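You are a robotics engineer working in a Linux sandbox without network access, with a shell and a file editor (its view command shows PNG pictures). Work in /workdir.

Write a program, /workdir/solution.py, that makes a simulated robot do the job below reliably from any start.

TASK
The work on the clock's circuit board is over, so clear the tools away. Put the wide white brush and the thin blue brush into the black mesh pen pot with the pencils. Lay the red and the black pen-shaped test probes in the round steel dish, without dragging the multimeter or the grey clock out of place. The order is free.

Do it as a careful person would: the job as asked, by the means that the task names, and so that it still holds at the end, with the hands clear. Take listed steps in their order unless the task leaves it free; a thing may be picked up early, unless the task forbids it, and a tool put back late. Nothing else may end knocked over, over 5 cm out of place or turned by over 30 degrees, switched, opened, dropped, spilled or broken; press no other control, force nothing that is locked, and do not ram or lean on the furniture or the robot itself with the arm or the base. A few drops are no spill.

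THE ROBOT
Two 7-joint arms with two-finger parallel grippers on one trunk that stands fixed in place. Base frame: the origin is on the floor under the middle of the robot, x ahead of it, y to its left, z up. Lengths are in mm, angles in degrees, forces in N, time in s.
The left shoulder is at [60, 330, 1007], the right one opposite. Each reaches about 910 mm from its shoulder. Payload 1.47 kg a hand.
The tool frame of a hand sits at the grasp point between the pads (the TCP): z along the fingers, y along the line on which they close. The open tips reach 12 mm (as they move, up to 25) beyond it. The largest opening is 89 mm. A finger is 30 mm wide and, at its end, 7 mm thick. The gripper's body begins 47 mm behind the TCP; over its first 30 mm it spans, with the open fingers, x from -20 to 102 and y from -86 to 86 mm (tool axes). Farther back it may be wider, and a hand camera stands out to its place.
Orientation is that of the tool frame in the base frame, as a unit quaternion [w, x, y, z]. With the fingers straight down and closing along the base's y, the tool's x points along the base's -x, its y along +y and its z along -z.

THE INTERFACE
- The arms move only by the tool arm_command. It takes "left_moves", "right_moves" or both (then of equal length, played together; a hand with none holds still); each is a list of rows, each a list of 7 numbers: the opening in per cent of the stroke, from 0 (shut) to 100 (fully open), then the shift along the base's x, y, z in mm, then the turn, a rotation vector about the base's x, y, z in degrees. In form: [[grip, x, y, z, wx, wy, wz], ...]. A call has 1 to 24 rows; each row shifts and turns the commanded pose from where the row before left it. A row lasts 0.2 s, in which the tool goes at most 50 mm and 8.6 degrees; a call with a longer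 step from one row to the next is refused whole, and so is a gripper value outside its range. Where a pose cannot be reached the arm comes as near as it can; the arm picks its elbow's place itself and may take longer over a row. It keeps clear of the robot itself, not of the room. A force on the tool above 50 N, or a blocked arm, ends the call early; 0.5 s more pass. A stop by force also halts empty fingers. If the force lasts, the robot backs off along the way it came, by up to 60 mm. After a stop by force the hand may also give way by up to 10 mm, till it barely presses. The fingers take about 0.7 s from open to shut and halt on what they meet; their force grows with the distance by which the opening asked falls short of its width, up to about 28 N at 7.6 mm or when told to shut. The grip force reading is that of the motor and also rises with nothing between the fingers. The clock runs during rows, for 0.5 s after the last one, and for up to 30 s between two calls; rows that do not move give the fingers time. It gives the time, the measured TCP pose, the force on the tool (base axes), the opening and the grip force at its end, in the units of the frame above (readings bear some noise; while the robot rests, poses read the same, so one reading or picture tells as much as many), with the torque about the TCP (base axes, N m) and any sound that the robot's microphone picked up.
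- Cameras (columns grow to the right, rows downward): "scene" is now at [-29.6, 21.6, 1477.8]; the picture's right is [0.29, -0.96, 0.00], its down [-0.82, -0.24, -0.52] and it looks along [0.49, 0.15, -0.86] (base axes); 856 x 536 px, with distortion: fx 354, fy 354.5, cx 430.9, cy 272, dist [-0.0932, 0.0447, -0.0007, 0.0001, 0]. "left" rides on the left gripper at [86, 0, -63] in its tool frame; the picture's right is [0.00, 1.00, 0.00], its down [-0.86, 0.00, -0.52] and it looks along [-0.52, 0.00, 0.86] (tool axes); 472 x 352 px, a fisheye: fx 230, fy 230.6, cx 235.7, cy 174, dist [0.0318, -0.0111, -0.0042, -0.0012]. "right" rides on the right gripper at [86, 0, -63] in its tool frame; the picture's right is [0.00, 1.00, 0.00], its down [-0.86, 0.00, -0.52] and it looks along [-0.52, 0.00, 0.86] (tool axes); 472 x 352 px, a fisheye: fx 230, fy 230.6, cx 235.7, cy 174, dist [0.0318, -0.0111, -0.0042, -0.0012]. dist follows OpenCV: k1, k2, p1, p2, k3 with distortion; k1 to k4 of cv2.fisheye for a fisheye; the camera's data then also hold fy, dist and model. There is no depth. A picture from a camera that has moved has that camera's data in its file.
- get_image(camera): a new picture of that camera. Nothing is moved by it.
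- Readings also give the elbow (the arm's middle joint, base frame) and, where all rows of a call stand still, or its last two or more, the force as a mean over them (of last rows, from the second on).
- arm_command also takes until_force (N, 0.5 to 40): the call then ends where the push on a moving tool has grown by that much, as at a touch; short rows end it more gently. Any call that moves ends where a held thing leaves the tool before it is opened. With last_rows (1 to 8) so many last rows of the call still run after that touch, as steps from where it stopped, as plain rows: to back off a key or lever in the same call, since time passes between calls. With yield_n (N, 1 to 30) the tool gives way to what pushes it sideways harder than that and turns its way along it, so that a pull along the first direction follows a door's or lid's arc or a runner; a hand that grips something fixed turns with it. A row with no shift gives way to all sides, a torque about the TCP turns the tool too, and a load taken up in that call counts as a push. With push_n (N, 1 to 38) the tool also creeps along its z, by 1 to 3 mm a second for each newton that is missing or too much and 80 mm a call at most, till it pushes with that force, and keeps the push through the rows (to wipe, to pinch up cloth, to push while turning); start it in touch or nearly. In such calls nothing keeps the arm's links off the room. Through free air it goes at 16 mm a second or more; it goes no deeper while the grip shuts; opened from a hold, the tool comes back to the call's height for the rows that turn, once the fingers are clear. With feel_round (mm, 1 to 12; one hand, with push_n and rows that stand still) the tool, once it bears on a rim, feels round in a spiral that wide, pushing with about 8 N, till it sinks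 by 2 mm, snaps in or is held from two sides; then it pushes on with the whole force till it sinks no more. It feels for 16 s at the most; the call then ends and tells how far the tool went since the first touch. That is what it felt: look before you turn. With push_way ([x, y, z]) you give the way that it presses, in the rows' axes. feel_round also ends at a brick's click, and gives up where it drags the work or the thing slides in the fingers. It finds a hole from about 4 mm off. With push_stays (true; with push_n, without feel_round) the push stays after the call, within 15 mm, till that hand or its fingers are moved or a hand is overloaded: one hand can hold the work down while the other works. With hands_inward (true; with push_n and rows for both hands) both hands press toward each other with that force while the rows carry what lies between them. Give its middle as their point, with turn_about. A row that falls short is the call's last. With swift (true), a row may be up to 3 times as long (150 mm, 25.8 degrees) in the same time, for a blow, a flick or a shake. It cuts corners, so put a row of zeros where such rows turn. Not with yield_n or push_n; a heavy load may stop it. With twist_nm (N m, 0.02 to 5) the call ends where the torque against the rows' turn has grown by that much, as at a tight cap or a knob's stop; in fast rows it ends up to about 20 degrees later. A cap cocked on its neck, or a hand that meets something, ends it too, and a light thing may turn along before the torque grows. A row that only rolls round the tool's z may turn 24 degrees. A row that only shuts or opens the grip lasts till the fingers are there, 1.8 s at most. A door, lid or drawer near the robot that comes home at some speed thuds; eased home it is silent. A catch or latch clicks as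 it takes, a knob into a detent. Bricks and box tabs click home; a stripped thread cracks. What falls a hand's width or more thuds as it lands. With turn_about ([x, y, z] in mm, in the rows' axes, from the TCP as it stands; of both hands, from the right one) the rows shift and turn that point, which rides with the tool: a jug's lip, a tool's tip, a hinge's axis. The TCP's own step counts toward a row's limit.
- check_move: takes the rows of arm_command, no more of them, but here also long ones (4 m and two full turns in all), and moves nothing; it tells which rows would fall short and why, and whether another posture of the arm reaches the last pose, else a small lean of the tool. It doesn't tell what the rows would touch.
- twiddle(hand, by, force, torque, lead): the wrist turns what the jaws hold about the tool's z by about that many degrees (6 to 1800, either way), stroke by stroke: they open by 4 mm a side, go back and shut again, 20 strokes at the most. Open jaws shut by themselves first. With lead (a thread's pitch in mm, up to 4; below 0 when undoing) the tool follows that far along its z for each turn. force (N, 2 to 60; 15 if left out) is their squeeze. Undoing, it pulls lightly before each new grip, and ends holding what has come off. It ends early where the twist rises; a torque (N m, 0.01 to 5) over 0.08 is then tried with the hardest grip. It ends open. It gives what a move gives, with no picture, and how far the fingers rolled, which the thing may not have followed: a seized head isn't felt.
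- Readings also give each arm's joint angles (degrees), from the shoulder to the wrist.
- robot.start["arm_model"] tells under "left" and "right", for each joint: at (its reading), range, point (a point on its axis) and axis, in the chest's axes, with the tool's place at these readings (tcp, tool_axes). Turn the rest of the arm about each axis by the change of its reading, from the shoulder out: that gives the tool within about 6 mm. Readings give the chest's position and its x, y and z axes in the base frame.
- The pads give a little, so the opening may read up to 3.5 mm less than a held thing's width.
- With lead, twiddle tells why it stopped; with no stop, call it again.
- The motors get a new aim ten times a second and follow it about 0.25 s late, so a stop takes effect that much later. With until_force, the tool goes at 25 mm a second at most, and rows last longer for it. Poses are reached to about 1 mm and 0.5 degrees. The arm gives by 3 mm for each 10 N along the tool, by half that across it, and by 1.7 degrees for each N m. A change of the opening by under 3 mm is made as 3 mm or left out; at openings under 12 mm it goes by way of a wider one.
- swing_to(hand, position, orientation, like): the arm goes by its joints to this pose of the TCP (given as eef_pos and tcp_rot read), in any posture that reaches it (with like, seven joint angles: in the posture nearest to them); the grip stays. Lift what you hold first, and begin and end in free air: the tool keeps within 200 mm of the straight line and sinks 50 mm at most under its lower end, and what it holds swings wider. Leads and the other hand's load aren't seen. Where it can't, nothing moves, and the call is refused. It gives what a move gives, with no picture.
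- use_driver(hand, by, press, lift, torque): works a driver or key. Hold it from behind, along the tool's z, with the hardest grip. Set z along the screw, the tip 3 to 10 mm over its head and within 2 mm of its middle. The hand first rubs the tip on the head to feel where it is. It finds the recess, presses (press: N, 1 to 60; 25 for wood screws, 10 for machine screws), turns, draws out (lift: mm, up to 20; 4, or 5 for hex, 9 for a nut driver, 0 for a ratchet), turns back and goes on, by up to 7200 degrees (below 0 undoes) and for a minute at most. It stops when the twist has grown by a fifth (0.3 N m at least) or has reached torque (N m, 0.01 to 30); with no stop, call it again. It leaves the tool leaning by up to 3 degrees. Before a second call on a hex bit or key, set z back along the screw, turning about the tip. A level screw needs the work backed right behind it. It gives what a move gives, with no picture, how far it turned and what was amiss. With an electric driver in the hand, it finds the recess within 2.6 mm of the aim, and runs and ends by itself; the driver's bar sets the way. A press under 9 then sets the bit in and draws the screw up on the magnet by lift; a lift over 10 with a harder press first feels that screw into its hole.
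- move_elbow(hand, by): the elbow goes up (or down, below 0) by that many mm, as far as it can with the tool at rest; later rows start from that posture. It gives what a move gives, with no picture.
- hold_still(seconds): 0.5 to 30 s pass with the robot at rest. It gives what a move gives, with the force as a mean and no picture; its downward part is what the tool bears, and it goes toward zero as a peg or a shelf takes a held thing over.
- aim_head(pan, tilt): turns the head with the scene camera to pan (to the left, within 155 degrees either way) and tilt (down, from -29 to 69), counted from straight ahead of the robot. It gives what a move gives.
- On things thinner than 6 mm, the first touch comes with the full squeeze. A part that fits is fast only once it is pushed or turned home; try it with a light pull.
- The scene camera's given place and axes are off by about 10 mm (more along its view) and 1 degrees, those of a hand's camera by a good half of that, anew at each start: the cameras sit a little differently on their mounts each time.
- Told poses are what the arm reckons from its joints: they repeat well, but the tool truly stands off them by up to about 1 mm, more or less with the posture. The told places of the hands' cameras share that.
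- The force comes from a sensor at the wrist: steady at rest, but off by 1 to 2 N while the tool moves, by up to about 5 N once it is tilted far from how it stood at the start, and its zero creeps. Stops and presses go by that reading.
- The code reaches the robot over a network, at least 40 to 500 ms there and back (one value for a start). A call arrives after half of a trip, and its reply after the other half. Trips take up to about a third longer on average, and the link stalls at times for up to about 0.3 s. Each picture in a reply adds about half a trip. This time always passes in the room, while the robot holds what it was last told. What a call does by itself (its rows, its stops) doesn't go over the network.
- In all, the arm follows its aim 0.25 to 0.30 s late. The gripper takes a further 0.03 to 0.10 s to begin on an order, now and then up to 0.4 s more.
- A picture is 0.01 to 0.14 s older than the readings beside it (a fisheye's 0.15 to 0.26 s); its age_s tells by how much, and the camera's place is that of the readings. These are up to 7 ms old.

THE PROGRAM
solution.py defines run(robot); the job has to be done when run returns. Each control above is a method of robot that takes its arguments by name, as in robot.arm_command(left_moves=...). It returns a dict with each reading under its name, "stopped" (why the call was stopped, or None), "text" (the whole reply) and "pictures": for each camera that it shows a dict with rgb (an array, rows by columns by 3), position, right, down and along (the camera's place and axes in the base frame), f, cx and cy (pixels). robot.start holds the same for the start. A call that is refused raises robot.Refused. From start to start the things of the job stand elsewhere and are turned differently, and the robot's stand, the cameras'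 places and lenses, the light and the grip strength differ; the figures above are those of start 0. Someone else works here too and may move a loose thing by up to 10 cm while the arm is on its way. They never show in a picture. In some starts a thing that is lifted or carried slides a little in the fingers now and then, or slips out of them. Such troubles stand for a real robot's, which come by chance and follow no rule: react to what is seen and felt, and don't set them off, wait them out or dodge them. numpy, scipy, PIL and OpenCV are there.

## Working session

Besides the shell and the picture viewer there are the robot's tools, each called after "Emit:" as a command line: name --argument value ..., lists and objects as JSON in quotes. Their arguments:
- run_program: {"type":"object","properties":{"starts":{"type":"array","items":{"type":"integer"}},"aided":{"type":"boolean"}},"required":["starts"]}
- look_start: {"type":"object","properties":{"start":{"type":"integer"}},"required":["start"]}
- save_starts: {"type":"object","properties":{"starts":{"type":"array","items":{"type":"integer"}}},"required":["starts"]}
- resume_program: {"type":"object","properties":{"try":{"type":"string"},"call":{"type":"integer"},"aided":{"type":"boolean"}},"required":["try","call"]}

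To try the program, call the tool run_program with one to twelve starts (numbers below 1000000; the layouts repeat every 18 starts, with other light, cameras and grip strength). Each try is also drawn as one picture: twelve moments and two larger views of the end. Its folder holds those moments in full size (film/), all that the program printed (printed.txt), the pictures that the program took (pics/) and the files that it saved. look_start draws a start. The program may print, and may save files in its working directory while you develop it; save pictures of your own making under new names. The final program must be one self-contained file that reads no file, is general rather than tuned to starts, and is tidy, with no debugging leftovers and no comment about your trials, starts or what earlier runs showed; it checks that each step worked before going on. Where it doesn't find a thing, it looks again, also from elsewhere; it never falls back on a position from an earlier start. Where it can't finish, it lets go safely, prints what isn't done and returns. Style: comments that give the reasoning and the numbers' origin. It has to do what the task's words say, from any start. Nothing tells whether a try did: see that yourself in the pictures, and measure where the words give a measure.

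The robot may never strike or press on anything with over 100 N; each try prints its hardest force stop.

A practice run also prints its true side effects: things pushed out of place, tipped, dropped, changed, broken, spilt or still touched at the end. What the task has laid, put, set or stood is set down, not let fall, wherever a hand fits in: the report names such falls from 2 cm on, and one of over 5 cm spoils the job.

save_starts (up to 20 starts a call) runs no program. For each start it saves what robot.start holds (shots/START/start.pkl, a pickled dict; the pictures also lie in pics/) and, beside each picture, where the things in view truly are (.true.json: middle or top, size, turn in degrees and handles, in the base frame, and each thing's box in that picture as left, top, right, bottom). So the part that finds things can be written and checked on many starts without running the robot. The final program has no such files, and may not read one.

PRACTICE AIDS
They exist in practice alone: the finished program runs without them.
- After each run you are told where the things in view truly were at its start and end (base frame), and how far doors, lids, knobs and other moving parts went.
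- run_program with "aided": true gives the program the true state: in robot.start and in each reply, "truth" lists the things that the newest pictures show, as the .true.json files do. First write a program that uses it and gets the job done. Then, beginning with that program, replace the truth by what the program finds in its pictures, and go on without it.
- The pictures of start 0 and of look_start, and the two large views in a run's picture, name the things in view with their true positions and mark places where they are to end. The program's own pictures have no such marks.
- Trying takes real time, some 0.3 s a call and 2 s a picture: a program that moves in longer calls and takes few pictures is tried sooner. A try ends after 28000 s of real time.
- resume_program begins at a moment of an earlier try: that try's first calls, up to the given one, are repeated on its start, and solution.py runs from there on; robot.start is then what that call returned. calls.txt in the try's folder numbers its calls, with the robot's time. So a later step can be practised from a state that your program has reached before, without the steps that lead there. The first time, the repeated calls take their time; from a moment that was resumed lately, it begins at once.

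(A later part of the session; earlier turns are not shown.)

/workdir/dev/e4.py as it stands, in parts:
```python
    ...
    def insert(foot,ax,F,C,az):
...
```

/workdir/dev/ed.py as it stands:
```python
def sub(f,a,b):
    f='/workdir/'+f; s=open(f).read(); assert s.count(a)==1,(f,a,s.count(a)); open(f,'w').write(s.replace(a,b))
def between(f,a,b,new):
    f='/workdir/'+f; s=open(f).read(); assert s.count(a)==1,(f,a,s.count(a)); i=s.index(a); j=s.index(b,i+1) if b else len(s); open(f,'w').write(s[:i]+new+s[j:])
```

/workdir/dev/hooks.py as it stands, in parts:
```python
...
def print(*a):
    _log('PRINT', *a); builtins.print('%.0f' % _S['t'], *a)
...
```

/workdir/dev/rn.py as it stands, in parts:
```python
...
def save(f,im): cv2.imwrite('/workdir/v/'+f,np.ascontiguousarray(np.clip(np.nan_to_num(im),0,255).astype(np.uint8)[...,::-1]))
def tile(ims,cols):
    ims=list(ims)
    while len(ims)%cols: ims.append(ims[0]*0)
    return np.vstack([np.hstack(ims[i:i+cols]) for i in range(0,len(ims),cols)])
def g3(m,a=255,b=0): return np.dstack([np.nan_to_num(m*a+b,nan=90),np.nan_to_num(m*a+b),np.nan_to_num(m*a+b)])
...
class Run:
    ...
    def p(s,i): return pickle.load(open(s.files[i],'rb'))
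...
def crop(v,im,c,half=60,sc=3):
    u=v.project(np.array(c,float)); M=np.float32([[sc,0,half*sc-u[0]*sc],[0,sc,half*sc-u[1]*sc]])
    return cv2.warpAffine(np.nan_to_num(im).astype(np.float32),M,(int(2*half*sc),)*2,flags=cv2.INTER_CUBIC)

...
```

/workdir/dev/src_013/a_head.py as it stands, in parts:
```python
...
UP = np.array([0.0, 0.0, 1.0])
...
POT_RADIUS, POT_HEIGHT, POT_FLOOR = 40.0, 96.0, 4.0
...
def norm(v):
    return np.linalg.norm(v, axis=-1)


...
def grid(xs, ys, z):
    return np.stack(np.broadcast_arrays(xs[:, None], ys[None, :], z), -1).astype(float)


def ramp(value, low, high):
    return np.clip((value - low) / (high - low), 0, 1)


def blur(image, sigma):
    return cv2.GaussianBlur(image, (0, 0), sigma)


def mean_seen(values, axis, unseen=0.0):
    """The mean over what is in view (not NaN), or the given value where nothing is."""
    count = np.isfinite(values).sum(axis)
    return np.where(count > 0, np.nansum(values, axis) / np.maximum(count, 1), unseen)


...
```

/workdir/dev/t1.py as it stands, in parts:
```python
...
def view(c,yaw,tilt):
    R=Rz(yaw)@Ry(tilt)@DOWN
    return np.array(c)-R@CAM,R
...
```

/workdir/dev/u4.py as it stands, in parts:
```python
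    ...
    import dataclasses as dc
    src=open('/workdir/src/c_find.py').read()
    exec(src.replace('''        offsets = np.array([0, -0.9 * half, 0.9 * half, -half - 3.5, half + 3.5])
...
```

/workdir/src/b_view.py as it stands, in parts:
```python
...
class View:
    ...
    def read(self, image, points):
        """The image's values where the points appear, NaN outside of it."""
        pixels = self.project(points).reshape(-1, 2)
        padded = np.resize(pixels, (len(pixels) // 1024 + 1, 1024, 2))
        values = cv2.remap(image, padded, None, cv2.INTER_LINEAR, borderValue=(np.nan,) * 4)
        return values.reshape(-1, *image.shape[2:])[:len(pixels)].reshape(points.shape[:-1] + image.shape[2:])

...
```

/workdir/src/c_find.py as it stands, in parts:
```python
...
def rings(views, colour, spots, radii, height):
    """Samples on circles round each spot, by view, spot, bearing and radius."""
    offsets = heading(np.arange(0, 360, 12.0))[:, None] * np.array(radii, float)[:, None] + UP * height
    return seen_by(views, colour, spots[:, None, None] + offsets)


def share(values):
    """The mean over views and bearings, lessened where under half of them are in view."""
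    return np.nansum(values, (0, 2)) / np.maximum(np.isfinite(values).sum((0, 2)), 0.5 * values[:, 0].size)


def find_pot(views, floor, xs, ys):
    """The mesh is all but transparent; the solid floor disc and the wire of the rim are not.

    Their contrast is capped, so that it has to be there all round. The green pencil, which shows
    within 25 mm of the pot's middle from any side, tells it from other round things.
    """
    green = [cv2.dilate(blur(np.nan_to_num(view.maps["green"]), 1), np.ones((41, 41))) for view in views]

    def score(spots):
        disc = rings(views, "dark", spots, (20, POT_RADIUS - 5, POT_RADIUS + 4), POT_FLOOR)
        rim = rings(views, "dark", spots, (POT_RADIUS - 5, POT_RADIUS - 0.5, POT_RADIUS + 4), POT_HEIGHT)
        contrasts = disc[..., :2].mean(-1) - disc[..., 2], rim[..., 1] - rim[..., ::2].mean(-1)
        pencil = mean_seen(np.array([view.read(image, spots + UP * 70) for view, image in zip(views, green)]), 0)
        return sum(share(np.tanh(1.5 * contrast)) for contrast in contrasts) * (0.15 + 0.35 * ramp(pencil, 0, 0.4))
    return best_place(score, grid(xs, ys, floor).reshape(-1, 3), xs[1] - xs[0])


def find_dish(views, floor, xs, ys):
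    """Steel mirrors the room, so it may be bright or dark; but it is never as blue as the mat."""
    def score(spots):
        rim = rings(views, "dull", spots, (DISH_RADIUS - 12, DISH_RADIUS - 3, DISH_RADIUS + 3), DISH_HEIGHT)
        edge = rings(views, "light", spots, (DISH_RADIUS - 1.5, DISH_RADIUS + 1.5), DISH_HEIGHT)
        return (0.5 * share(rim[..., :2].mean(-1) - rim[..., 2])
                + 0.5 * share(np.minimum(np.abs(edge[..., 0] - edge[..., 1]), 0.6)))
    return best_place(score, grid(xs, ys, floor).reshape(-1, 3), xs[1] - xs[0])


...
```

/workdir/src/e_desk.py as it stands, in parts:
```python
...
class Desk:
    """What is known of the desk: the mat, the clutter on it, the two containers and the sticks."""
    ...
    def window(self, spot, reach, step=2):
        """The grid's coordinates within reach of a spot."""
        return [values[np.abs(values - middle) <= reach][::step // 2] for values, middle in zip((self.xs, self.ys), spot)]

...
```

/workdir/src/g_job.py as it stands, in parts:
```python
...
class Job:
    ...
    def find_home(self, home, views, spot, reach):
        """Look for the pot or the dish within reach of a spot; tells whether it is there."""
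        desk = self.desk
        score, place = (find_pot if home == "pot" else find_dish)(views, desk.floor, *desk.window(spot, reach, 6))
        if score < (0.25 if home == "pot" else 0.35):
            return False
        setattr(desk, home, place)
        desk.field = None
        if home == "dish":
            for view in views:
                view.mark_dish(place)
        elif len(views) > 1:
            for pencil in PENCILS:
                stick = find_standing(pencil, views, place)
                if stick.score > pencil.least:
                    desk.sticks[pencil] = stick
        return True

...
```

```bash
cd /workdir; cat src/d_arm.py src/e_desk.py src/f_plan.py
```

```text
# ---------------------------------------------------------------------------------- the arms

EMPTY = 3.5             # shut fingers that read less hold a lead at the most


class Setback(Exception):
    """A step did not work as planned; the job goes on with a fresh look."""


class Chain:
    """The kinematics of one arm, for many postures at a time."""

    def __init__(self, start, side):
        model, chest = start["arm_model"][side], np.array(start["chest position"])
        self.at, self.limits = np.array(model["at"]), np.array(model["range"])
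        self.points, self.tcp = np.array(model["point"]) + chest, np.array(model["tcp"]) + chest
        self.axes = unit(np.array(model["axis"], float))
        self.tool = Rotation.from_matrix(np.array(model["tool_axes"]).T).as_matrix()

    def forward(self, joints):
        """The TCP, the tool's orientation, and a point on each joint's axis with that axis."""
        rotation, shift = np.tile(np.eye(3), (len(joints), 1, 1)), np.zeros((len(joints), 3))
        points, axes = [], []
        for point, axis, angle in zip(self.points, self.axes, (joints - self.at).T):
            points.append(rotation @ point + shift)
            axes.append(rotation @ axis)
            rotation = rotation @ turn(axis, angle)
            shift = points[-1] - rotation @ point
        return rotation @ self.tcp + shift, rotation @ self.tool, np.stack(points, 1), np.stack(axes, 1)

    def inverse(self, positions, tools, joints=None, roll=0.0):
        """Postures for these poses, and which of them are sound.

        They start from the given joints, or else elbow up with the forearm rolled as given. The
        third joint stays as it starts, which keeps the elbow high above the desk.
        """
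        if joints is None:
            wrist = positions - 247 * tools[:, :, 2] - self.points[0]
            joints = np.tile([0.0, 10, 0, 100, roll, 70, 0], (len(positions), 1))
            joints[:, 0] = np.degrees(np.arctan2(wrist[:, 1], wrist[:, 0])) * np.sign(self.axes[0, 2])
            twist = self.forward(joints)[1].transpose(0, 2, 1) @ tools
            joints[:, 6] = np.degrees(np.arctan2(twist[:, 1, 0] - twist[:, 0, 1], twist[:, 0, 0] + twist[:, 1, 1]))
            joints[:, 6] *= np.sign(self.axes[6] @ self.tool[:, 2])
        joints, free = np.array(np.broadcast_to(joints, (len(positions), 7)), float), [0, 1, 3, 4, 5, 6]
        for _ in range(18):
            position, tool, points, axes = self.forward(joints)
            error = np.c_[(positions - position) / 300, Rotation.from_matrix(tools @ tool.transpose(0, 2, 1)).as_rotvec()]
            slope = np.concatenate([np.cross(axes, position[:, None] - points) / 300, axes], 2)[:, free]
            step = np.degrees(np.linalg.solve(slope @ slope.transpose(0, 2, 1) + 1e-3 * np.eye(6),
                                              slope @ error[..., None])[..., 0])
            joints[:, free] += step * np.minimum(1, 25 / (np.abs(step).max(1, keepdims=True) + 1e-9))
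        joints = (joints + 180) % 360 - 180
        # The elbow is straight at 23 degrees and the wrist at 0; both are singular there.
        sound = (np.abs(error).max(1) < 3e-3) & (self.margin(joints) > 6) & (joints[:, 3] > 36) & (joints[:, 5] > 15)
        return joints, sound

    def margin(self, joints):
        return np.minimum(joints - self.limits[:, 0], self.limits[:, 1] - joints).min(-1)

    def links(self, joints):
        """Points along the arm from the elbow to the hand; the links are within 55 mm of them."""
        position, tool, points, _ = self.forward(joints)
        corners = np.stack([points[:, 3], points[:, 5], points[:, 6], position - 110 * tool[:, :, 2]], 1)
        share_of = np.linspace(0, 1, 7)[:, None, None, None]
        return np.concatenate(corners[:, :-1] + share_of * (corners[:, 1:] - corners[:, :-1]), 1)


class Arm:
    """One arm with its gripper and its camera."""

    def __init__(self, robot, side):
        self.robot, self.side, self.chain = robot, side, Chain(robot.start, side)
        self.grip = 100.0
        self.held = None            # the stick in the fingers, in the tool frame
        self.mount, self.palette = np.zeros(6), None
        self.note(robot.start)

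    def note(self, reply):
        w, x, y, z = reply[f"{self.side}_tcp_rot"]
        self.position = np.array(reply[f"{self.side}_eef_pos"], float)
        self.tool = Rotation.from_quat([x, y, z, w]).as_matrix()
        self.joints = np.array(reply[f"{self.side}_joint angles"], float)
        self.gap = reply[f"{self.side}_finger_gap"]
        self.stopped = reply.get("stopped")

    def rows(self, poses, step, angle):
        rows, position, tool = [], self.position, self.tool
        for next_position, next_tool in poses:
            shift = next_position - position
            rotation = Rotation.from_matrix(next_tool @ tool.T).as_rotvec(degrees=True)
            count = int(max(1, np.ceil(norm(shift) / step), np.ceil(norm(rotation) / angle)))
            rows += [[self.grip, *(shift / count).tolist(), *(rotation / count).tolist()]] * count
            position, tool = next_position, next_tool
        return rows

    def send(self, rows, **options):
        try:
            self.note(self.robot.arm_command(**{f"{self.side}_moves": rows}, **options))
        except self.robot.Refused as refusal:
            raise Setback(f"the robot refused a move: {refusal}")

    def command(self, rows, **options):
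        """Play the rows; tells whether they were broken off for no good reason."""
        for i in range(0, len(rows), 24):
            self.send(rows[i:i + 24], **options)
            # The robot also halts when a lead slides off the fingers. Only their gap, once they
            # have had time to close, tells whether the tool itself is gone.
            halted = "left the tool" in (self.stopped or "")
            if halted:
                self.send([[self.grip, 0, 0, 0, 0, 0, 0]] * 2)
            if self.held and self.gap < EMPTY:
                name, self.held = self.held.shape.name, None
                raise Setback(f"the {name} slipped out of the fingers")
            if halted or self.stopped:
                return halted
        return False

    def move(self, poses, step, angle, **options):
        for _ in range(5):
            if not self.command(self.rows(poses, step, angle), **options):
                break
            away = [norm(position - self.position) + angle_between(tool, self.tool) for position, tool in poses]
            poses = poses[np.argmin(away):]

    def follow(self, poses, step=25, angle=5):
        """Go through these poses in free air."""
        self.move(poses, step, angle)
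        position, tool = poses[-1]
        if norm(self.position - position) > 8 or angle_between(self.tool, tool) > 4:
            raise Setback(f"the {self.side} arm fell short of its pose")

    def feel(self, position, force, step):
        """Go straight toward the position till the tool touches something; tells whether it did."""
        self.move([(position, self.tool)], step, 5, until_force=force)
        return bool(self.stopped)

    def press(self):
        """Bear on the ground with some 8 N. Tips that merely touch it ride up over a thin brush."""
        self.command([[self.grip, 0, 0, -5, 0, 0, 0]])

    def withdraw(self, rise):
        """Draw the empty hand away: a level one goes backward first, off the brush that it stood up."""
        back = self.position - 55 * self.tool[:, 2] * (self.tool[2, 2] > -0.7)
        self.command(self.rows([(back, self.tool)], 12, 5) + [[self.grip, 0, 0, rise / 4, 0, 0, 0]] * 4)

    def can_follow(self, poses):
        """Ask the robot, which picks the elbow's place itself, whether it gets through the poses."""
        stride = int(np.ceil(len(poses) / 20))
        rows = self.rows(poses[::-stride][::-1], np.inf, np.inf)
        return not self.robot.check_move(**{f"{self.side}_moves": rows}).get(f"{self.side} hand would fall short")

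    def swing(self, joints):
        """Go to a posture by the joints; tells whether the robot took the order."""
        position, tool = [value[0] for value in self.chain.forward(joints[None])[:2]]
        x, y, z, w = Rotation.from_matrix(tool).as_quat().tolist()
        try:
            self.note(self.robot.swing_to(hand=self.side, position=position.tolist(),
                                          orientation=[w, x, y, z], like=joints.tolist()))
        except self.robot.Refused:
            return False
        if norm(self.position - position) > 10:
            raise Setback(f"the {self.side} arm was stopped on its way")
        return True

    def jaws(self, gap):
        self.grip = float(np.clip(gap / 0.889, 0, 100))     # the stroke is 88.9 mm
        if gap > 0:
            self.held = None
        self.command([[self.grip, 0, 0, 0, 0, 0, 0]] * 2)

    def look(self):
        # A picture is up to a quarter of a second older than its pose, so the arm has to be at rest.
        self.note(self.robot.hold_still(seconds=0.5))
        view = View(self.robot.get_image(camera=self.side)["pictures"][self.side], self.position, self.tool, self.gap)
        view.remount(self.mount)
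        if self.palette:
            view.classify(self.palette)
        return view

    def held_stick(self):
        """What the fingers hold, in the base frame."""
        return Stick(self.held.shape, self.position + self.tool @ self.held.centre, self.tool @ self.held.axis)

    def hold(self, stick):
        self.held = in_tool(stick, self.position, self.tool)


def in_tool(stick, position, tool):
    return Stick(stick.shape, (stick.centre - position) @ tool, stick.axis @ tool)


# ---------------------------------------------------------------------------------- the desk

def outline_distance(points, centre, outline):
    """The distance from a body of revolution whose wall runs through these (radius, height) pairs."""
    flat = np.stack([norm(points[..., :2] - centre[:2]), points[..., 2] - centre[2]], -1)
    distance = np.inf
    for a, b in zip(np.array(outline[:-1]), np.array(outline[1:])):
        along = np.clip((flat - a) @ (b - a) / ((b - a) @ (b - a)), 0, 1)
        distance = np.minimum(distance, norm(flat - a - along[..., None] * (b - a)))
    return distance


class Desk:
    """What is known of the desk: the mat, the clutter on it, the two containers and the sticks."""

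    xs, ys = np.arange(360.0, 940, 2), np.arange(-380.0, 700, 2)    # all that the arms reach of it

    def __init__(self, floor):
        self.floor = floor
        self.heights = np.full((len(self.xs), len(self.ys)), CLUTTER_HEIGHT)
        self.leads = np.zeros_like(self.heights)
        self.front, self.right, self.left = self.xs[0], self.ys[0], self.ys[-1]
        self.pot = self.dish = self.field = None
        self.sticks = {}

    def window(self, spot, reach, step=2):
        """The grid's coordinates within reach of a spot."""
        return [values[np.abs(values - middle) <= reach][::step // 2] for values, middle in zip((self.xs, self.ys), spot)]

    def map_clutter(self, views, xs, ys, without=None):
        heights = clutter_heights(views, self.floor, xs, ys, without)
        cells = np.ix_(np.isin(self.xs, xs), np.isin(self.ys, ys))
        self.heights[cells] = np.where(np.isnan(heights), self.heights[cells], heights)
        # The edges of broad things are thin dark lines too.
        broad = cv2.morphologyEx(np.uint8(self.heights[cells] > 12), cv2.MORPH_OPEN, np.ones((7, 7)))
        self.leads[cells] = lead_traces(views, self.floor, xs, ys, without) * (1 - cv2.dilate(broad, np.ones((9, 9))))
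        self.field = None

    def find_edges(self):
        bare = cv2.morphologyEx(np.uint8(self.heights == 0), cv2.MORPH_OPEN, np.ones((15, 15)))
        i, j = np.nonzero(bare)
        if len(i) < 10000:
            raise Setback("the mat was not found")
        # The mat's printed border, 10 mm wide, does not count as bare.
        self.front, self.right = self.xs[i.min()] - 10, self.ys[j.min()] - 10
        self.left = self.right + MAT_WIDTH

    def clutter_distance(self, points):
        """The distance from the mapped clutter, negative inside it. Leads are too low to count."""
        if self.field is None:
            heights, cells = self.heights * (self.heights > 12), grid(self.xs, self.ys, 0)
            heights[self.xs < self.front] = 0
            for centre, radius in ((self.pot, POT_RADIUS), (self.dish, DISH_RADIUS)):
                if centre is not None:
                    heights[norm(cells[..., :2] - centre[:2]) < radius + 4] = 0
            solid = heights[..., None] > np.arange(0, CLUTTER_HEIGHT + 40, 4)
            self.field = (distance_transform_edt(~solid, (2, 2, 4)) - distance_transform_edt(solid, (2, 2, 4))).astype("f4")
        index = (points - [self.xs[0], self.ys[0], self.floor + 2]) / [2, 2, 4]
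        return map_coordinates(self.field, np.moveaxis(index, -1, 0), order=1, mode="nearest") - 1

    def things_distance(self, points, ignore=None):
        """The distance from the containers' walls and from all sticks but the one being handled."""
        distance = np.full(points.shape[:-1], 99.0)
        if self.pot is not None:
            wall = outline_distance(points, self.pot, [(POT_RADIUS - 1, 0), (POT_RADIUS - 1, POT_HEIGHT)])
            distance = np.minimum(distance, wall - 2)
        if self.dish is not None:
            wall = outline_distance(points, self.dish, [(DISH_FLOOR_RADIUS, DISH_FLOOR), (DISH_RADIUS - 1, DISH_HEIGHT)])
            distance = np.minimum(distance, wall - 1)
        for shape, stick in self.sticks.items():
            if shape is not ignore:
                distance = np.minimum(distance, stick.distance(points) - shape.half_width)
        return distance

    def room_distance(self, points):
        """Only the mat is mapped; what stands round it is kept clear of as blocks along its edges."""
        far = 1e4
        blocks = [((self.front + 110, -far, -far), (far, self.right - 35, self.floor + 150)),     # jug
                  ((self.front + 230, -far, -far), (far, self.right - 170, far)),                 # computer
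                  ((self.front + 460, -far, -far), (far, far, far)),                              # screen, lamp
                  ((-far, self.left + 85, -far), (far, far, far)),                                # wall
                  ((-far, self.left - 110, -far), (self.front - 20, far, self.floor + 160))]      # bed
        return np.min([norm(points - np.clip(points, low, high)) for low, high in blocks], 0)

    def mat(self, points):
        """The mat's height under the points."""
        return np.full(points.shape[:-1], self.floor)

    def bowl(self, points):
        """How high the points of a thing in the dish must be: over its floor, its wall or its rim."""
        radius = norm(points[..., :2] - self.dish[:2])
        return self.floor + np.interp(radius, [DISH_FLOOR_RADIUS, DISH_RADIUS], [DISH_FLOOR, DISH_HEIGHT])
< truncated lines 284-313 >
...tr
    span: tuple         # where along it the fingers may go for putting it away: from, best, to
    width: float        # what the fingers then read


# A brush is held by its ferrule, so that the fingers end above the pot's rim when its handle
# stands on the floor. A probe is held on the even part of its body, behind the collar.
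HANDLING = {BLACK_PROBE: Handling("left", "dish", (-38, -8, 6), 8.5),
            RED_PROBE: Handling("left", "dish", (-38, -8, 6), 8.5),
            BLUE_BRUSH: Handling("right", "pot", (38, 54, 62), 6.0),
            WHITE_BRUSH: Handling("right", "pot", (40, 45, 50), 26.0)}
PAD_END = 23.2          # beyond the TCP; the pads end 2 mm short of the finger tips
HOVER = 85.0            # the height above a grip from which the hand looks and to which it lifts
SPARE = 13.0            # how much wider than a thing the fingers open round it


@dataclass
class Pose:
    """A planned pose of the tool, reached in a straight line from the posture that lies above it."""
    position: np.ndarray
    tool: np.ndarray
    above: np.ndarray
    approach: np.ndarray        # from the pose to that posture
    gap: float                  # the fingers' opening on that line
    cost: float


def shortfall(clearance, wanted):
    return np.maximum(wanted - clearance, 0) ** 2


class Planner:
    """Chooses postures and ways for one arm."""

    def __init__(self, arm, other, desk):
        self.arm, self.other, self.desk, self.chain = arm, other, desk, arm.chain

    def hand(self, positions, tools, gap):
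        return positions[..., None, :] + hand_points(round(gap)) @ tools.swapaxes(-1, -2)

    def body_clearance(self, joints):
        """Of the arm's links from the desk, the room and the other arm, per posture."""
        links = self.chain.links(joints)
        camera = self.other.position + self.other.tool @ CAMERA_AT
        others = np.vstack([self.other.chain.links(self.other.joints[None])[0], self.other.position, camera])
        position, tool = self.chain.forward(joints)[:2]
        mine = np.concatenate([links, position[:, None], (position + tool @ CAMERA_AT)[:, None]], 1)
        return np.min([(self.desk.room_distance(links) - 55).min(1),
                       (links[..., 2] - 55 - self.desk.floor - CLUTTER_HEIGHT).min(1) + 10,
                       (self.desk.things_distance(links[:, :-7]) - 55).min(1),
                       norm(mine[:, :, None] - others).min((1, 2)) - 130], 0)

    def free_clearance(self, joints, gap, held=None):
        """Of the arm, the hand and what it holds from everything, per posture."""
        positions, tools = self.chain.forward(joints)[:2]
        points = self.hand(positions, tools, gap)[:, ::3]
        if held:
            points = np.concatenate([points, positions[:, None] + held.line(8) @ tools.swapaxes(1, 2)], 1)
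        distance = np.min([self.desk.things_distance(points, held and held.shape), self.desk.room_distance(points),
                           points[..., 2] - self.desk.floor - CLUTTER_HEIGHT], 0)
        return np.minimum(distance.min(1), self.body_clearance(joints))

    def route(self, start, goal, gap, held=None):
        """The lowest way by the joints that is clear, as postures, or None.

        A straight line between the postures is arched by raising the shoulder. Near its ends the
        way need only be as clear as the ends are.
        """
        t = np.linspace(0, 1, max(4, int(np.abs(goal - start).max() / 4) + 2))
        for arch in (0, 4, 9, 16, 25):
            way = start + t[:, None] * (goal - start)
            way[:, 1] -= arch * np.sin(np.pi * t) ** 0.6
            check = np.unique(np.linspace(0, len(t) - 1, 17).astype(int))
            clearance = self.free_clearance(way[check], gap, held)
            wanted = np.minimum(22, np.minimum(clearance[0] - 3 + 70 * t, clearance[-1] - 3 + 70 * (1 - t)))
            if (clearance >= wanted[check]).all():
                return way
        return None

    def travel(self, joints, start=None):
        start = self.arm.joints if start is None else start
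        return np.abs(joints - start) @ [1, 1, 0.5, 0.5, 0.6, 0.6, 0.5]

    def viewpoint(self, target, places):
        """A posture whose camera looks at the target from one of the places, the earlier the better."""
        cases = list(product(range(len(places)), np.arange(0, 360, 20.0)))
        index, bearing = np.array([c[0] for c in cases]), np.array([c[1] for c in cases])
        cameras = np.array(places)[index]
        # The camera looks 31 degrees off the fingers; the target goes 9 degrees nearer to the
        # picture's upper edge, since the fingers fill its lower part.
        sight = unit(target - cameras)
        level = frame(sight, heading(10.0) + 0.3 * UP)
        tools = level @ turn(UP, bearing) @ turn(np.array([0, 1.0, 0]), 22.0)
        joints, sound = self.chain.inverse(cameras - tools @ CAMERA_AT, tools)
        cost = 60 * index + self.travel(joints) * 0.5 + 250 * (1 + tools[:, 2, 2]) + shortfall(self.chain.margin(joints), 15)
        for i in np.argsort(cost):
            if sound[i] and self.free_clearance(joints[i][None], 89)[0] > 25:
                return joints[i]
        return None

    def reachable(self, positions, tools, approaches, rolls=(0,)):
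        """(index, posture above, cost) of the poses for which the whole approach is within reach."""
        found = []
        for roll in rolls:
            low, low_sound = self.chain.inverse(positions, tools, roll=roll)
            high, high_sound = self.chain.inverse(positions + approaches, tools, low)
            cost = 0.1 * (shortfall(np.minimum(self.chain.margin(low), self.chain.margin(high)), 18)
                          + shortfall(np.minimum(low[:, 3], high[:, 3]), 48) + shortfall(high[:, 5], 35))
            sound = low_sound & high_sound & (np.abs(high - low).max(1) < 60) & (low[:, 4] * roll >= 0)
            sound[sound] = np.minimum(self.body_clearance(low[sound]), self.body_clearance(high[sound])) > 0 if sound.any() else []
            found += [(i, high[i], cost[i]) for i in np.flatnonzero(sound)]
        return found

    def grips(self, stick, span, gap, least_cost):
        """Ways to take the stick from above."""
        shape, desk = stick.shape, self.desk
        cases = np.array(list(product(np.arange(span[0], span[2] + 1, 4.0 if span[2] - span[0] < 60 else 10.0),
                                      (1, -1), (0, 4, -4, 8, -8, 14, -14, 22, -22), (0, 4, -4, 8, -8, 14, -14))))
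        along, side, pitch, roll = cases.T
        across = unit(np.cross(UP, stick.axis))
        downward = turn(stick.axis, roll) @ turn(across, pitch) @ np.cross(across, stick.axis)
        tools = frame(downward, side[:, None] * stick.axis)
        # The stick goes 9 mm deep between the pads, or as deep as the ground lets the tips go.
        positions = stick.at(along) - downward * (tip_reach(gap) - 9)
        tips = positions[:, None] + np.array(list(product((-15, 15), (-gap / 2 - 7, gap / 2 + 7), [25]))) @ tools.swapaxes(1, 2)
        positions[:, 2] += np.maximum(0, desk.ground(stick.at(along)) - tips[..., 2].min(1))
        # The length of stick that lies well within the pads decides how firmly it is held.
        inside = (stick.at(along[:, None] + np.arange(-20, 21)) - positions[:, None]) @ tools
        bite = ((np.abs(inside[..., 0]) < 15) & (inside[..., 2] < PAD_END)).sum(1)
        # With a roll, one finger stays off the ground and may pass over what is as thin as the blue brush.
        thin = stick.at(along)[:, 2] - desk.ground(stick.at(along)) < 4.5
        cost = (least_cost + 0.02 * (along - span[1]) ** 2 + 0.04 * pitch ** 2 + np.where(thin, 10, 0.15) * roll ** 2
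                + 0.25 * shortfall(bite, 24))
        # A lead that is gripped along with a probe may tow the meter: this is its length in the jaws' way.
        jaws = grid(np.arange(-17, 18, 2), np.arange(-gap / 2 - 7, gap / 2 + 8, 2), PAD_END).reshape(-1, 3)
        cost += 2 * desk.cell(desk.leads, positions[:, None] + jaws @ tools.swapaxes(1, 2)).sum(1)
        grips, keep = [], np.flatnonzero(bite >= 6)
        for i, above, strain in self.reachable(positions[keep], tools[keep], np.tile(UP * HOVER, (len(keep), 1))):
            grips.append(Pose(positions[keep[i]], tools[keep[i]], above, UP * HOVER, gap, cost[keep[i]] + strain))
        for grip in grips:
            hand = self.hand(grip.position, grip.tool, gap)
            swept = hand + np.arange(0, 4)[:, None, None] * grip.approach / 3
            things = min(desk.things_distance(swept[:, ::2], shape).min(), desk.room_distance(hand[::4]).min())
            body = hand[hand_points(round(gap))[:, 2] < -40]
            clutter = min(desk.clutter_distance(hand).min(), (body[:, 2] - desk.floor).min() - 8)
            # The map also shows clutter where the mat is merely hidden, so that never rules a grip out.
            grip.cost += (4 * shortfall(things, 7) + 1000 * (things < 1) + shortfall(max(clutter, -2), 6)
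                          + 80 * ramp(clutter, -2, -10))
        return [grip for grip in grips if grip.cost < 1000]

    def placing(self, held, goals, start, gap, shunned=(), stay=0.0):
        """The best pose that brings the held stick to one of the goals, and the way there.

        A goal is (middle, axis, the way the fingers should point, approach, cost). With stay, each
        millimetre and degree that the hand has to go from its start costs that much.
        """
        desk = self.desk
        centres, axes, pointing, approaches, costs = [np.array(column) for column in zip(*goals)]
        tools = frame(axes, pointing) @ frame(held.axis, UP).T
        positions = centres - tools @ held.centre
        upright = abs(axes[0, 2]) > 0.7
        rolls = (90, -90) if upright else (0,)      # a level hand needs the forearm rolled, either way
        here, facing = self.chain.forward(start[None])[:2]
        costs = costs + stay * (norm(positions + approaches - here) + angle_between(tools, facing[0]))
        poses = [Pose(positions[i], tools[i], above, approaches[i], gap, costs[i] + strain + 0.1 * self.travel(above, start))
                 for i, above, strain in self.reachable(positions, tools, approaches, rolls)]
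        best, routes = None, 0
        for pose in sorted(poses, key=lambda pose: pose.cost):
            if (best and pose.cost >= best[0].cost) or routes > 25:
                break
            if any(norm(pose.position - place) < 8 for place in shunned):
                continue
            moves = [0 * UP, pose.approach / 6, pose.approach / 3]
            if upright:     # the open hand leaves a standing brush backward
                moves += [-25 * pose.tool[:, 2], -50 * pose.tool[:, 2]]
            hand = self.hand(pose.position + np.array(moves), pose.tool, gap)[:, ::2]
            clearance = min(desk.things_distance(hand, held.shape).min(), desk.room_distance(hand[:, ::2]).min(),
                            desk.clutter_distance(hand[0]).min() + 8, hand[..., 2].min() - desk.floor + 8 * (not upright))
            pose.cost += 0.6 * shortfall(clearance, 16 if upright else 6)
            if (clearance < 2 and upright) or (best and pose.cost >= best[0].cost):
                continue
            routes += 1
            way = self.route(start, pose.above, 25, held)
            if way is not None:
                best = pose, way
        return best

    def in_dish(self, shape):
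        """Goals on the dish's floor, side by side, with the lead leaving toward the meter's side."""
        goals, desk = [], self.desk
        for bearing, offset in product(np.arange(0, 360, 10.0), (-24, -14, 0, 14, 24)):
            axis = heading(bearing)
            centre = desk.dish + offset * np.cross(UP, axis) + UP * (DISH_FLOOR + shape.half_height)
            others = [stick.distance(Stick(shape, centre, axis).line()).min() for other, stick in desk.sticks.items()
                      if other is not shape]
            cost = 40 * (1 - axis @ heading(30.0)) + 0.1 * (abs(offset) - 14) ** 2 + 0.5 * shortfall(min(others + [99]), 22)
            goals.append((centre, axis, -UP, UP * 60, cost))
        return goals

    def in_pot(self, shape):
        """Goals in the pot, handle down, in the room left by what stands there, leaning to the rim."""
        desk, radius = self.desk, shape.parts[0][2]
        stands = []
        for bearing, foot_radius, swing in product(np.arange(0, 360, 15.0), (12, 17, 22), (0, -25, 25)):
            foot = desk.pot + foot_radius * heading(bearing) + UP * POT_FLOOR
            rim = desk.pot + (POT_RADIUS - radius - 8) * heading(bearing + swing) + UP * POT_HEIGHT
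            axis = unit(rim - foot)
            line = foot + np.arange(0, 2 * shape.half_length, 4)[:, None] * axis
            others = [stick.distance(line).min() - other.parts[0][2] for other, stick in desk.sticks.items()
                      if other is not shape]
            cost = 0.4 * shortfall(min(others + [99]) - radius, 14) + 0.02 * (foot_radius - 17) ** 2
            stands.append((cost, bearing, foot + shape.half_length * axis, axis))
        chosen = []
        for stand in sorted(stands, key=lambda stand: stand[0]):
            if len(chosen) < 10 and all(norm(stand[2] - other[2]) > 7 for other in chosen):
                chosen.append(stand)
        # The approach starts with the foot above the pencils, which end 135 mm over the mat.
        # A hand that points to the right would hide the pot from the other hand's camera.
        return [(centre, axis, heading(bearing), axis * 145 / axis[2], cost + 0.02 * shortfall(bearing, 0))
                for (cost, _, centre, axis), bearing in product(chosen, np.arange(-50, 131, 10.0))]

    def on_mat(self, stick):
        """Goals on bare mat close by, well within reach, where the hand has room all along the stick."""
        desk, shape = self.desk, stick.shape
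        spots = grid(*desk.window(stick.centre, 260, 20), desk.floor + shape.half_height).reshape(-1, 3)
        spots = spots[norm(spots[:, :2] - self.chain.points[0, :2]) < 630]
        goals = []
        for bearing in np.arange(0, 360, 30.0):
            axis, across = heading(bearing), heading(bearing + 90)
            outline = (np.linspace(-1, 1, 25)[:, None, None] * (shape.half_length + 8) * axis
                       + np.linspace(-1, 1, 7)[:, None] * (shape.half_width + 20) * across).reshape(-1, 3)
            points = spots[:, None] + outline
            room, heights = desk.things_distance(points, shape).min(1), desk.cell(desk.heights, points)
            cost = (0.15 * norm(spots - stick.centre) + 15 * (1 - axis @ stick.axis) + 0.05 * shortfall(room, 65)
                    + 300 * (heights > 0).mean(1))
            bare = (heights.max(1) <= 12) & (room > 10) & (points[..., 0].min(1) > desk.front + 10)
            goals += [(spots[i], axis, -UP, UP * 70, cost[i]) for i in np.flatnonzero(bare)]
        return sorted(goals, key=lambda goal: goal[-1])[:150]
```

```bash
cd /workdir; cat > dev/y1.py <<'E'
exec(open('/workdir/dev/rn.py').read())
R=Run('016_start34')
idx=[int(m) for m in re.findall(r'look p(\d+) left[^\n]*\n[^\n]*find_home pot False',R.log)]
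print(idx)
ims=[];ims2=[]
for i in idx[:6]:
    v=R.v(i); pot=np.array([585,-133.5,752.1])
    im=255*(v.rgb/255)**0.6
    ims.append(crop(v,im,pot+UP*50,60,3)); ims2.append(crop(v,g3(v.maps['dark'],200,40),pot+UP*50,60,3))
    d=Desk(R.floor)
    print(i,v.position,find_pot([v],R.floor,*d.window(pot,130,6)))
save('a.png',tile(ims[:3]+ims2[:3]+ims[3:6]+ims2[3:6],3)[:,:])
save('b.png',cv2.resize(255*(R.v(idx[0]).rgb/255)**0.6,None,fx=2,fy=2))
E
python dev/y1.py
```

```text
[39, 46, 53, 60, 67, 76, 88]
39 [ 655.62  132.15 1138.58] (np.float64(0.1864209816468295), array([ 586.5, -133. ,  752.1]))
46 [ 655.56  131.65 1137.98] (np.float64(0.13703869937328475), array([ 586.5 , -134.88,  752.1 ]))
53 [ 655.95  132.05 1138.78] (np.float64(0.12660336017608642), array([ 588.  , -132.25,  752.1 ]))
60 [ 655.25  131.94 1137.9 ] (np.float64(0.1609306240857486), array([ 586.88, -136.38,  752.1 ]))
67 [ 656.66  132.04 1138.29] (np.float64(0.14528915947584412), array([ 587.62, -132.62,  752.1 ]))
76 [ 750.48   31.45 1099.14] (np.float64(0.1942403815525714), array([ 587.62, -134.12,  752.1 ]))
```

View /workdir/v/a.png

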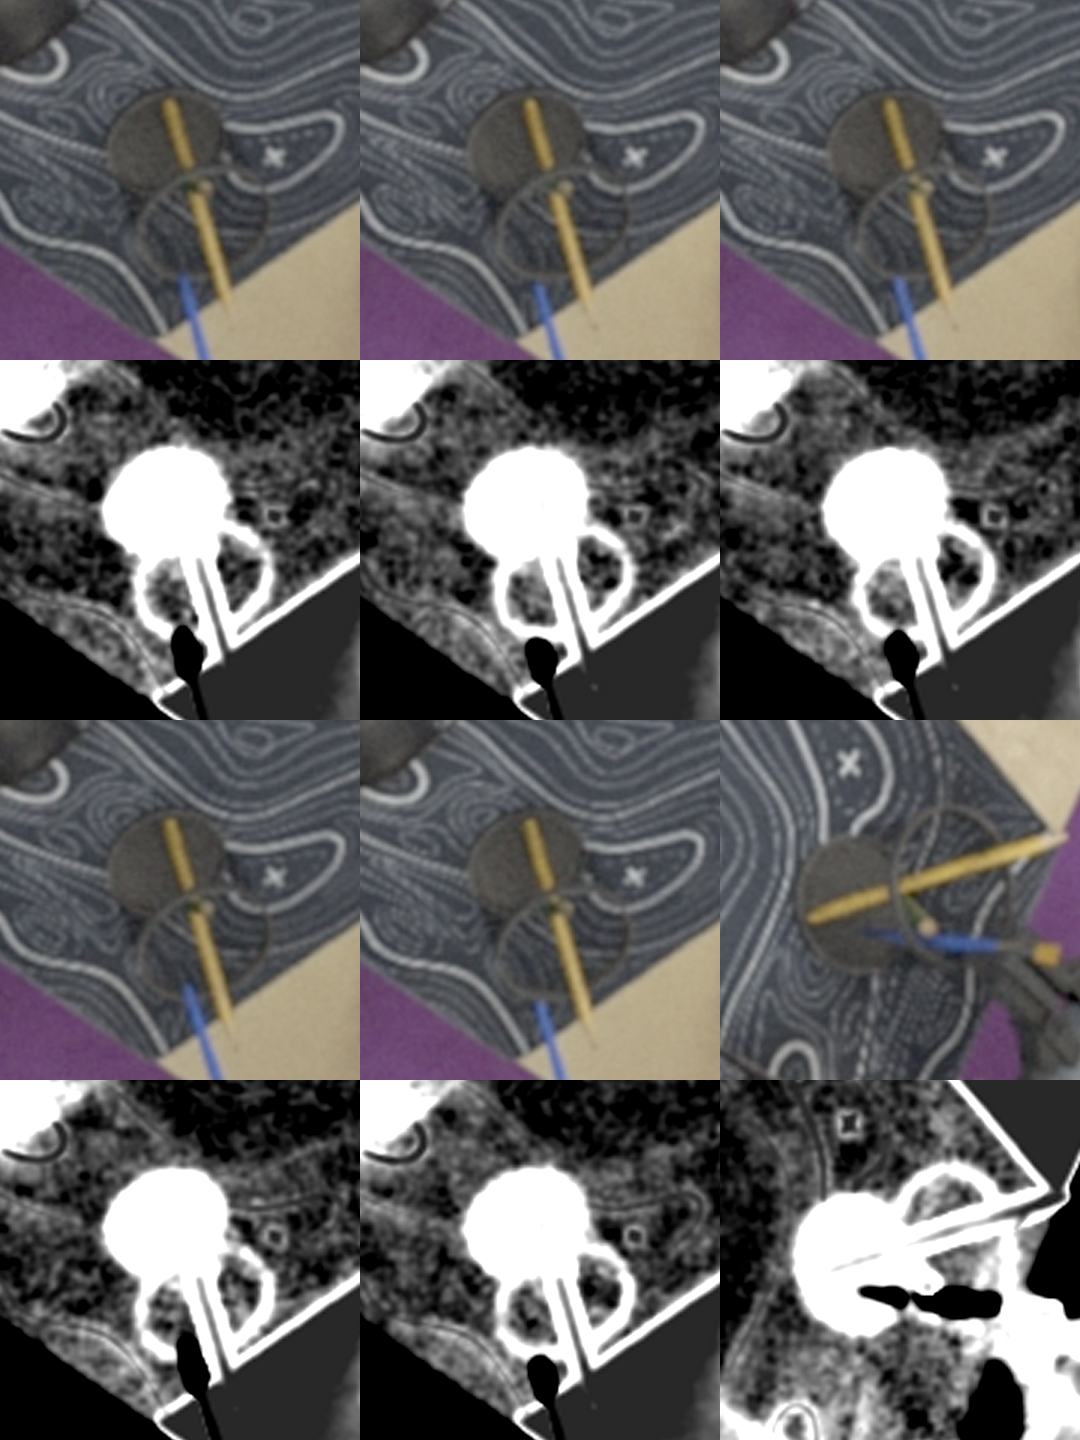

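View /workdir/v/b.png

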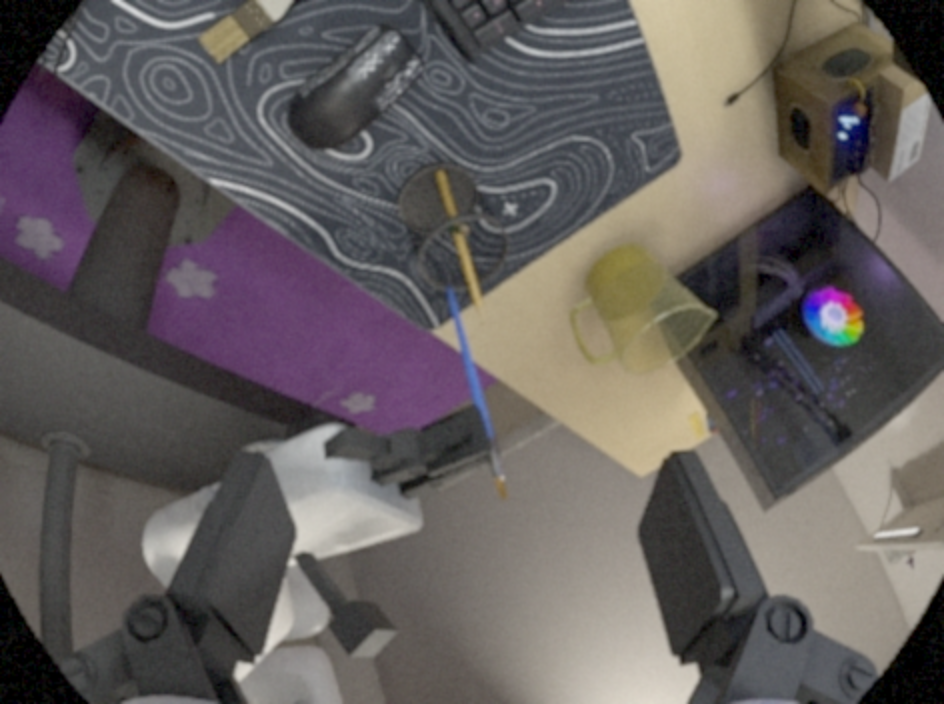

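```bash
cd /workdir; cat dev/ed.py; cat > /tmp/e.py <<'E'
import sys; sys.path.insert(0,'/workdir/dev')
from ed import *
sub('c_find.py','def find_pot(views, floor, xs, ys):','def find_pot(views, floor, xs, ys, last):')
sub('c_find.py','''    Their contrast is capped, so that it has to be there all round. The green pencil, which shows
    within 25 mm of the pot's middle from any side, tells it from other round things.
''','''    Their contrast is capped, so that it has to be there all round. What tells the pot from other
    round things is its green pencil or, as that may be seen end on, that it is where it last was.
''')
sub('c_find.py','''        pencil = mean_seen(np.array([view.read(image, spots + UP * 70) for view, image in zip(views, green)]), 0)
        return sum(share(np.tanh(1.5 * contrast)) for contrast in contrasts) * (0.15 + 0.35 * ramp(pencil, 0, 0.4))
''','''        pencil = mean_seen(np.array([view.read(image, spots + UP * 70) for view, image in zip(views, green)]), 0)
        trust = np.maximum(ramp(pencil, 0, 0.4), 0 if last is None else ramp(norm(spots - last), 25, 12))
        return sum(share(np.tanh(1.5 * contrast)) for contrast in contrasts) * (0.15 + 0.35 * trust)
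''')
sub('g_job.py','''        score, place = (find_pot if home == "pot" else find_dish)(views, desk.floor, *desk.window(spot, reach, 6))
''','''        search = views, desk.floor, *desk.window(spot, reach, 6)
        score, place = find_pot(*search, desk.pot) if home == "pot" else find_dish(*search)
''')
E
python /tmp/e.py
cat > dev/y2.py <<'E'
exec(open('/workdir/dev/rn.py').read())
# single-view pot scores: with the right last place, and with a stale last place (the pot has been moved)
for name in sys.argv[1:]:
    R=Run(name)
    for m in re.finditer(r'look p(\d+) left[^\n]*\n[^\n]*find_home pot (\w+) \[([^\]]*)\] sc ([\d.]+) n1',R.log):
        i=int(m.group(1)); v=R.v(i); pot=np.array(m.group(3).split(),float); d=Desk(R.floor); out=[]
        for off in ((0,0),(18,0),(0,-30),(50,20),(-40,60),(0,95)):
            last=pot+[*off,0]
            s,p=find_pot([v],R.floor,*d.window(last,130,6),last); out.append('%.2f/%.0f'%(s,norm(p-pot)))
        print(name,i,m.group(2),m.group(4),*out)
E
python dev/y2.py 016_start34 016_start33 016_start32 016_start31 016_start35
```

```text
def sub(f,a,b):
    f='/workdir/'+f; s=open(f).read(); assert s.count(a)==1,(f,a,s.count(a)); open(f,'w').write(s.replace(a,b))
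def between(f,a,b,new):
    f='/workdir/'+f; s=open(f).read(); assert s.count(a)==1,(f,a,s.count(a)); i=s.index(a); j=s.index(b,i+1) if b else len(s); open(f,'w').write(s[:i]+new+s[j:])Traceback (most recent call last):
  File "/tmp/e.py", line 3, in <module>
    sub('c_find.py','def find_pot(views, floor, xs, ys):','def find_pot(views, floor, xs, ys, last):')
    ~~~^^^^^^^^^^^^^^^^^^^^^^^^^^^^^^^^^^^^^^^^^^^^^^^^^^^^^^^^^^^^^^^^^^^^^^^^^^^^^^^^^^^^^^^^^^^^^^^
  File "/workdir/dev/ed.py", line 2, in sub
    f='/workdir/'+f; s=open(f).read(); assert s.count(a)==1,(f,a,s.count(a)); open(f,'w').write(s.replace(a,b))
                       ~~~~^^^
FileNotFoundError: [Errno 2] No such file or directory: '/workdir/c_find.py'
Traceback (most recent call last):
  File "/workdir/dev/y2.py", line 9, in <module>
    s,p=find_pot([v],R.floor,*d.window(last,130,6),last); out.append('%.2f/%.0f'%(s,norm(p-pot)))
        ~~~~~~~~^^^^^^^^^^^^^^^^^^^^^^^^^^^^^^^^^^^^^^^^
TypeError: find_pot() takes 4 positional arguments but 5 were given
```

```bash
cd /workdir; sed -i "s#sub('c_#sub('src/c_#; s#sub('g_#sub('src/g_#" /tmp/e.py; python /tmp/e.py; python dev/y2.py 016_start34 016_start33 016_start32 016_start31 016_start35
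```

```text
016_start34 39 False 0.19 0.44/3 0.37/5 0.21/33 0.19/3 0.19/3 0.19/3
016_start34 46 False 0.14 0.44/3 0.36/4 0.21/30 0.14/3 0.14/3 0.14/3
016_start34 53 False 0.13 0.42/4 0.39/5 0.20/21 0.13/4 0.13/4 0.13/4
016_start34 60 False 0.16 0.44/4 0.38/4 0.23/20 0.16/4 0.16/4 0.16/4
016_start34 67 False 0.15 0.42/3 0.36/4 0.24/20 0.15/3 0.15/3 0.15/3
016_start34 76 False 0.19 0.37/2 0.30/5 0.29/33 0.19/3 0.19/3 0.19/3
016_start34 88 False 0.11 0.39/0 0.26/17 0.16/40 0.15/0 0.15/0 0.12/140
016_start33 46 True 0.53 0.53/0 0.53/0 0.53/0 0.53/0 0.53/0 0.53/0
016_start33 61 True 0.54 0.54/0 0.54/0 0.54/0 0.54/0 0.54/0 0.54/0
016_start32 38 True 0.49 0.49/0 0.49/0 0.49/0 0.49/0 0.49/0 0.49/0
016_start32 50 True 0.49 0.49/0 0.49/0 0.49/0 0.49/0 0.49/0 0.49/0
016_start31 37 True 0.47 0.47/0 0.47/0 0.47/0 0.47/0 0.47/0 0.47/0
016_start31 38 True 0.37 0.37/0 0.37/0 0.37/0 0.37/0 0.37/0 0.37/0
016_start31 48 True 0.46 0.46/0 0.46/0 0.46/0 0.46/0 0.46/0 0.46/0
016_start31 49 True 0.45 0.45/0 0.45/0 0.45/0 0.45/0 0.45/0 0.45/0
016_start35 43 True 0.49 0.49/0 0.49/0 0.49/0 0.49/0 0.49/0 0.49/0
016_start35 44 True 0.41 0.41/0 0.41/0 0.41/0 0.41/0 0.41/0 0.41/0
016_start35 56 True 0.51 0.52/0 0.52/0 0.52/0 0.52/0 0.52/0 0.52/0
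```

```bash
cd /workdir; cat > /tmp/e.py <<'E'
import sys; sys.path.insert(0,'/workdir/dev')
from ed import *
between('src/c_find.py','def find_pot(','def find_dish(','''def find_pot(views, floor, xs, ys):
    """The mesh is all but transparent; the solid floor disc and the wire of the rim are not.

    Their contrast is capped, so that it has to be there all round. The pencils tell the pot from
    other round things. Only green is theirs alone, but one or two views may see that one end on.
    """
    colours = ("green",) if len(views) > 2 else ("green", "yellow")
    near_pencil = [cv2.dilate(blur(np.nan_to_num(sum(view.maps[c] for c in colours)), 1), np.ones((41, 41)))
                   for view in views]

    def score(spots):
        disc = rings(views, "dark", spots, (20, POT_RADIUS - 5, POT_RADIUS + 4), POT_FLOOR)
        rim = rings(views, "dark", spots, (POT_RADIUS - 5, POT_RADIUS - 0.5, POT_RADIUS + 4), POT_HEIGHT)
        contrasts = disc[..., :2].mean(-1) - disc[..., 2], rim[..., 1] - rim[..., ::2].mean(-1)
        pencil = mean_seen(np.array([view.read(image, spots + UP * 70) for view, image in zip(views, near_pencil)]), 0)
        return sum(share(np.tanh(1.5 * contrast)) for contrast in contrasts) * (0.15 + 0.35 * ramp(pencil, 0, 0.4))
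    return best_place(score, grid(xs, ys, floor).reshape(-1, 3), xs[1] - xs[0])


''')
sub('src/g_job.py','''        search = views, desk.floor, *desk.window(spot, reach, 6)
        score, place = find_pot(*search, desk.pot) if home == "pot" else find_dish(*search)
''','''        score, place = (find_pot if home == "pot" else find_dish)(views, desk.floor, *desk.window(spot, reach, 6))
''')
E
python /tmp/e.py
cat > dev/y2.py <<'E'
exec(open('/workdir/dev/rn.py').read())
# single-view pot scores, also with stale last places; and the best rival further than 15 mm
for name in sys.argv[1:]:
    R=Run(name)
    for m in re.finditer(r'look p(\d+) left[^\n]*\n[^\n]*find_home pot (\w+) \[([^\]]*)\] sc ([\d.]+) n[12]',R.log):
        i=int(m.group(1)); v=R.v(i); pot=np.array(m.group(3).split(),float); d=Desk(R.floor); out=[]
        for off in ((0,0),(90,0),(-60,-60),(0,95)):
            last=pot+[*off,0]
            s,p=find_pot([v],R.floor,*d.window(last,130,6)); out.append('%.2f/%.0f'%(s,norm(p-pot)))
        bp=best_place
        best_place=lambda sc,spots,step: bp(lambda x: np.where(norm(x-pot)>20,sc(x),-1),spots,step)
        s,p=find_pot([v],R.floor,*d.window(pot,200,6)); out.append('rival %.2f/%.0f'%(s,norm(p-pot))); best_place=bp
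        print(name,i,m.group(2),m.group(4),*out)
E
python dev/y2.py 016_start34 016_start33 016_start32 016_start31 016_start35 016_start29
```

```text
016_start34 39 False 0.19 0.44/3 0.44/3 0.44/3 0.44/3 rival 0.27/21
016_start34 46 False 0.14 0.44/3 0.44/3 0.44/3 0.44/3 rival 0.27/143
016_start34 53 False 0.13 0.42/4 0.42/4 0.42/4 0.42/4 rival 0.28/145
016_start34 60 False 0.16 0.44/4 0.44/4 0.44/4 0.44/4 rival 0.28/142
016_start34 67 False 0.15 0.42/3 0.42/3 0.42/3 0.42/3 rival 0.24/138
016_start34 75 True 0.40 0.40/0 0.40/0 0.40/0 0.39/0 rival 0.26/20
016_start34 76 False 0.19 0.37/2 0.37/2 0.37/2 0.37/3 rival 0.29/33
016_start34 87 True 0.42 0.38/0 0.38/0 0.38/0 0.38/0 rival 0.30/29
016_start34 88 False 0.11 0.28/14 0.28/14 0.28/14 0.39/0 rival 0.27/31
016_start33 45 True 0.55 0.53/2 0.53/2 0.53/2 0.53/2 rival 0.35/24
016_start33 46 True 0.53 0.53/0 0.53/0 0.53/0 0.53/0 rival 0.36/26
016_start33 57 True 0.47 0.49/2 0.49/2 0.49/2 0.49/2 rival 0.31/21
016_start33 60 True 0.50 0.51/0 0.51/0 0.51/0 0.51/0 rival 0.34/20
016_start33 61 True 0.54 0.54/0 0.54/0 0.54/0 0.54/0 rival 0.31/152
016_start32 37 True 0.48 0.46/5 0.46/5 0.46/5 0.46/5 rival 0.26/20
016_start32 38 True 0.49 0.49/0 0.49/0 0.49/0 0.49/0 rival 0.28/60
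016_start32 49 True 0.55 0.48/1 0.48/1 0.48/1 0.48/1 rival 0.27/20
016_start32 50 True 0.49 0.49/0 0.49/0 0.49/0 0.49/0 rival 0.28/26
016_start31 37 True 0.47 0.47/0 0.47/0 0.47/0 0.47/0 rival 0.28/20
016_start31 38 True 0.37 0.37/0 0.37/0 0.37/0 0.37/0 rival 0.25/21
016_start31 48 True 0.46 0.46/0 0.46/0 0.46/0 0.46/0 rival 0.25/21
016_start31 49 True 0.45 0.45/0 0.45/0 0.45/0 0.45/0 rival 0.24/20
016_start35 43 True 0.49 0.49/0 0.49/0 0.49/0 0.49/0 rival 0.28/20
016_start35 44 True 0.41 0.41/0 0.41/0 0.41/0 0.41/0 rival 0.26/20
016_start35 55 True 0.49 0.57/0 0.57/0 0.57/0 0.57/0 rival 0.30/62
016_start35 56 True 0.51 0.52/0 0.52/0 0.52/0 0.52/0 rival 0.30/34
016_start29 36 True 0.58 0.58/0 0.58/0 0.58/0 0.58/0 rival 0.32/20
016_start29 37 True 0.59 0.59/0 0.59/0 0.59/0 0.59/0 rival 0.31/21
016_start29 47 True 0.57 0.57/0 0.57/0 0.57/0 0.57/0 rival 0.31/20
016_start29 48 True 0.51 0.51/0 0.51/0 0.51/0 0.51/0 rival 0.30/21
```

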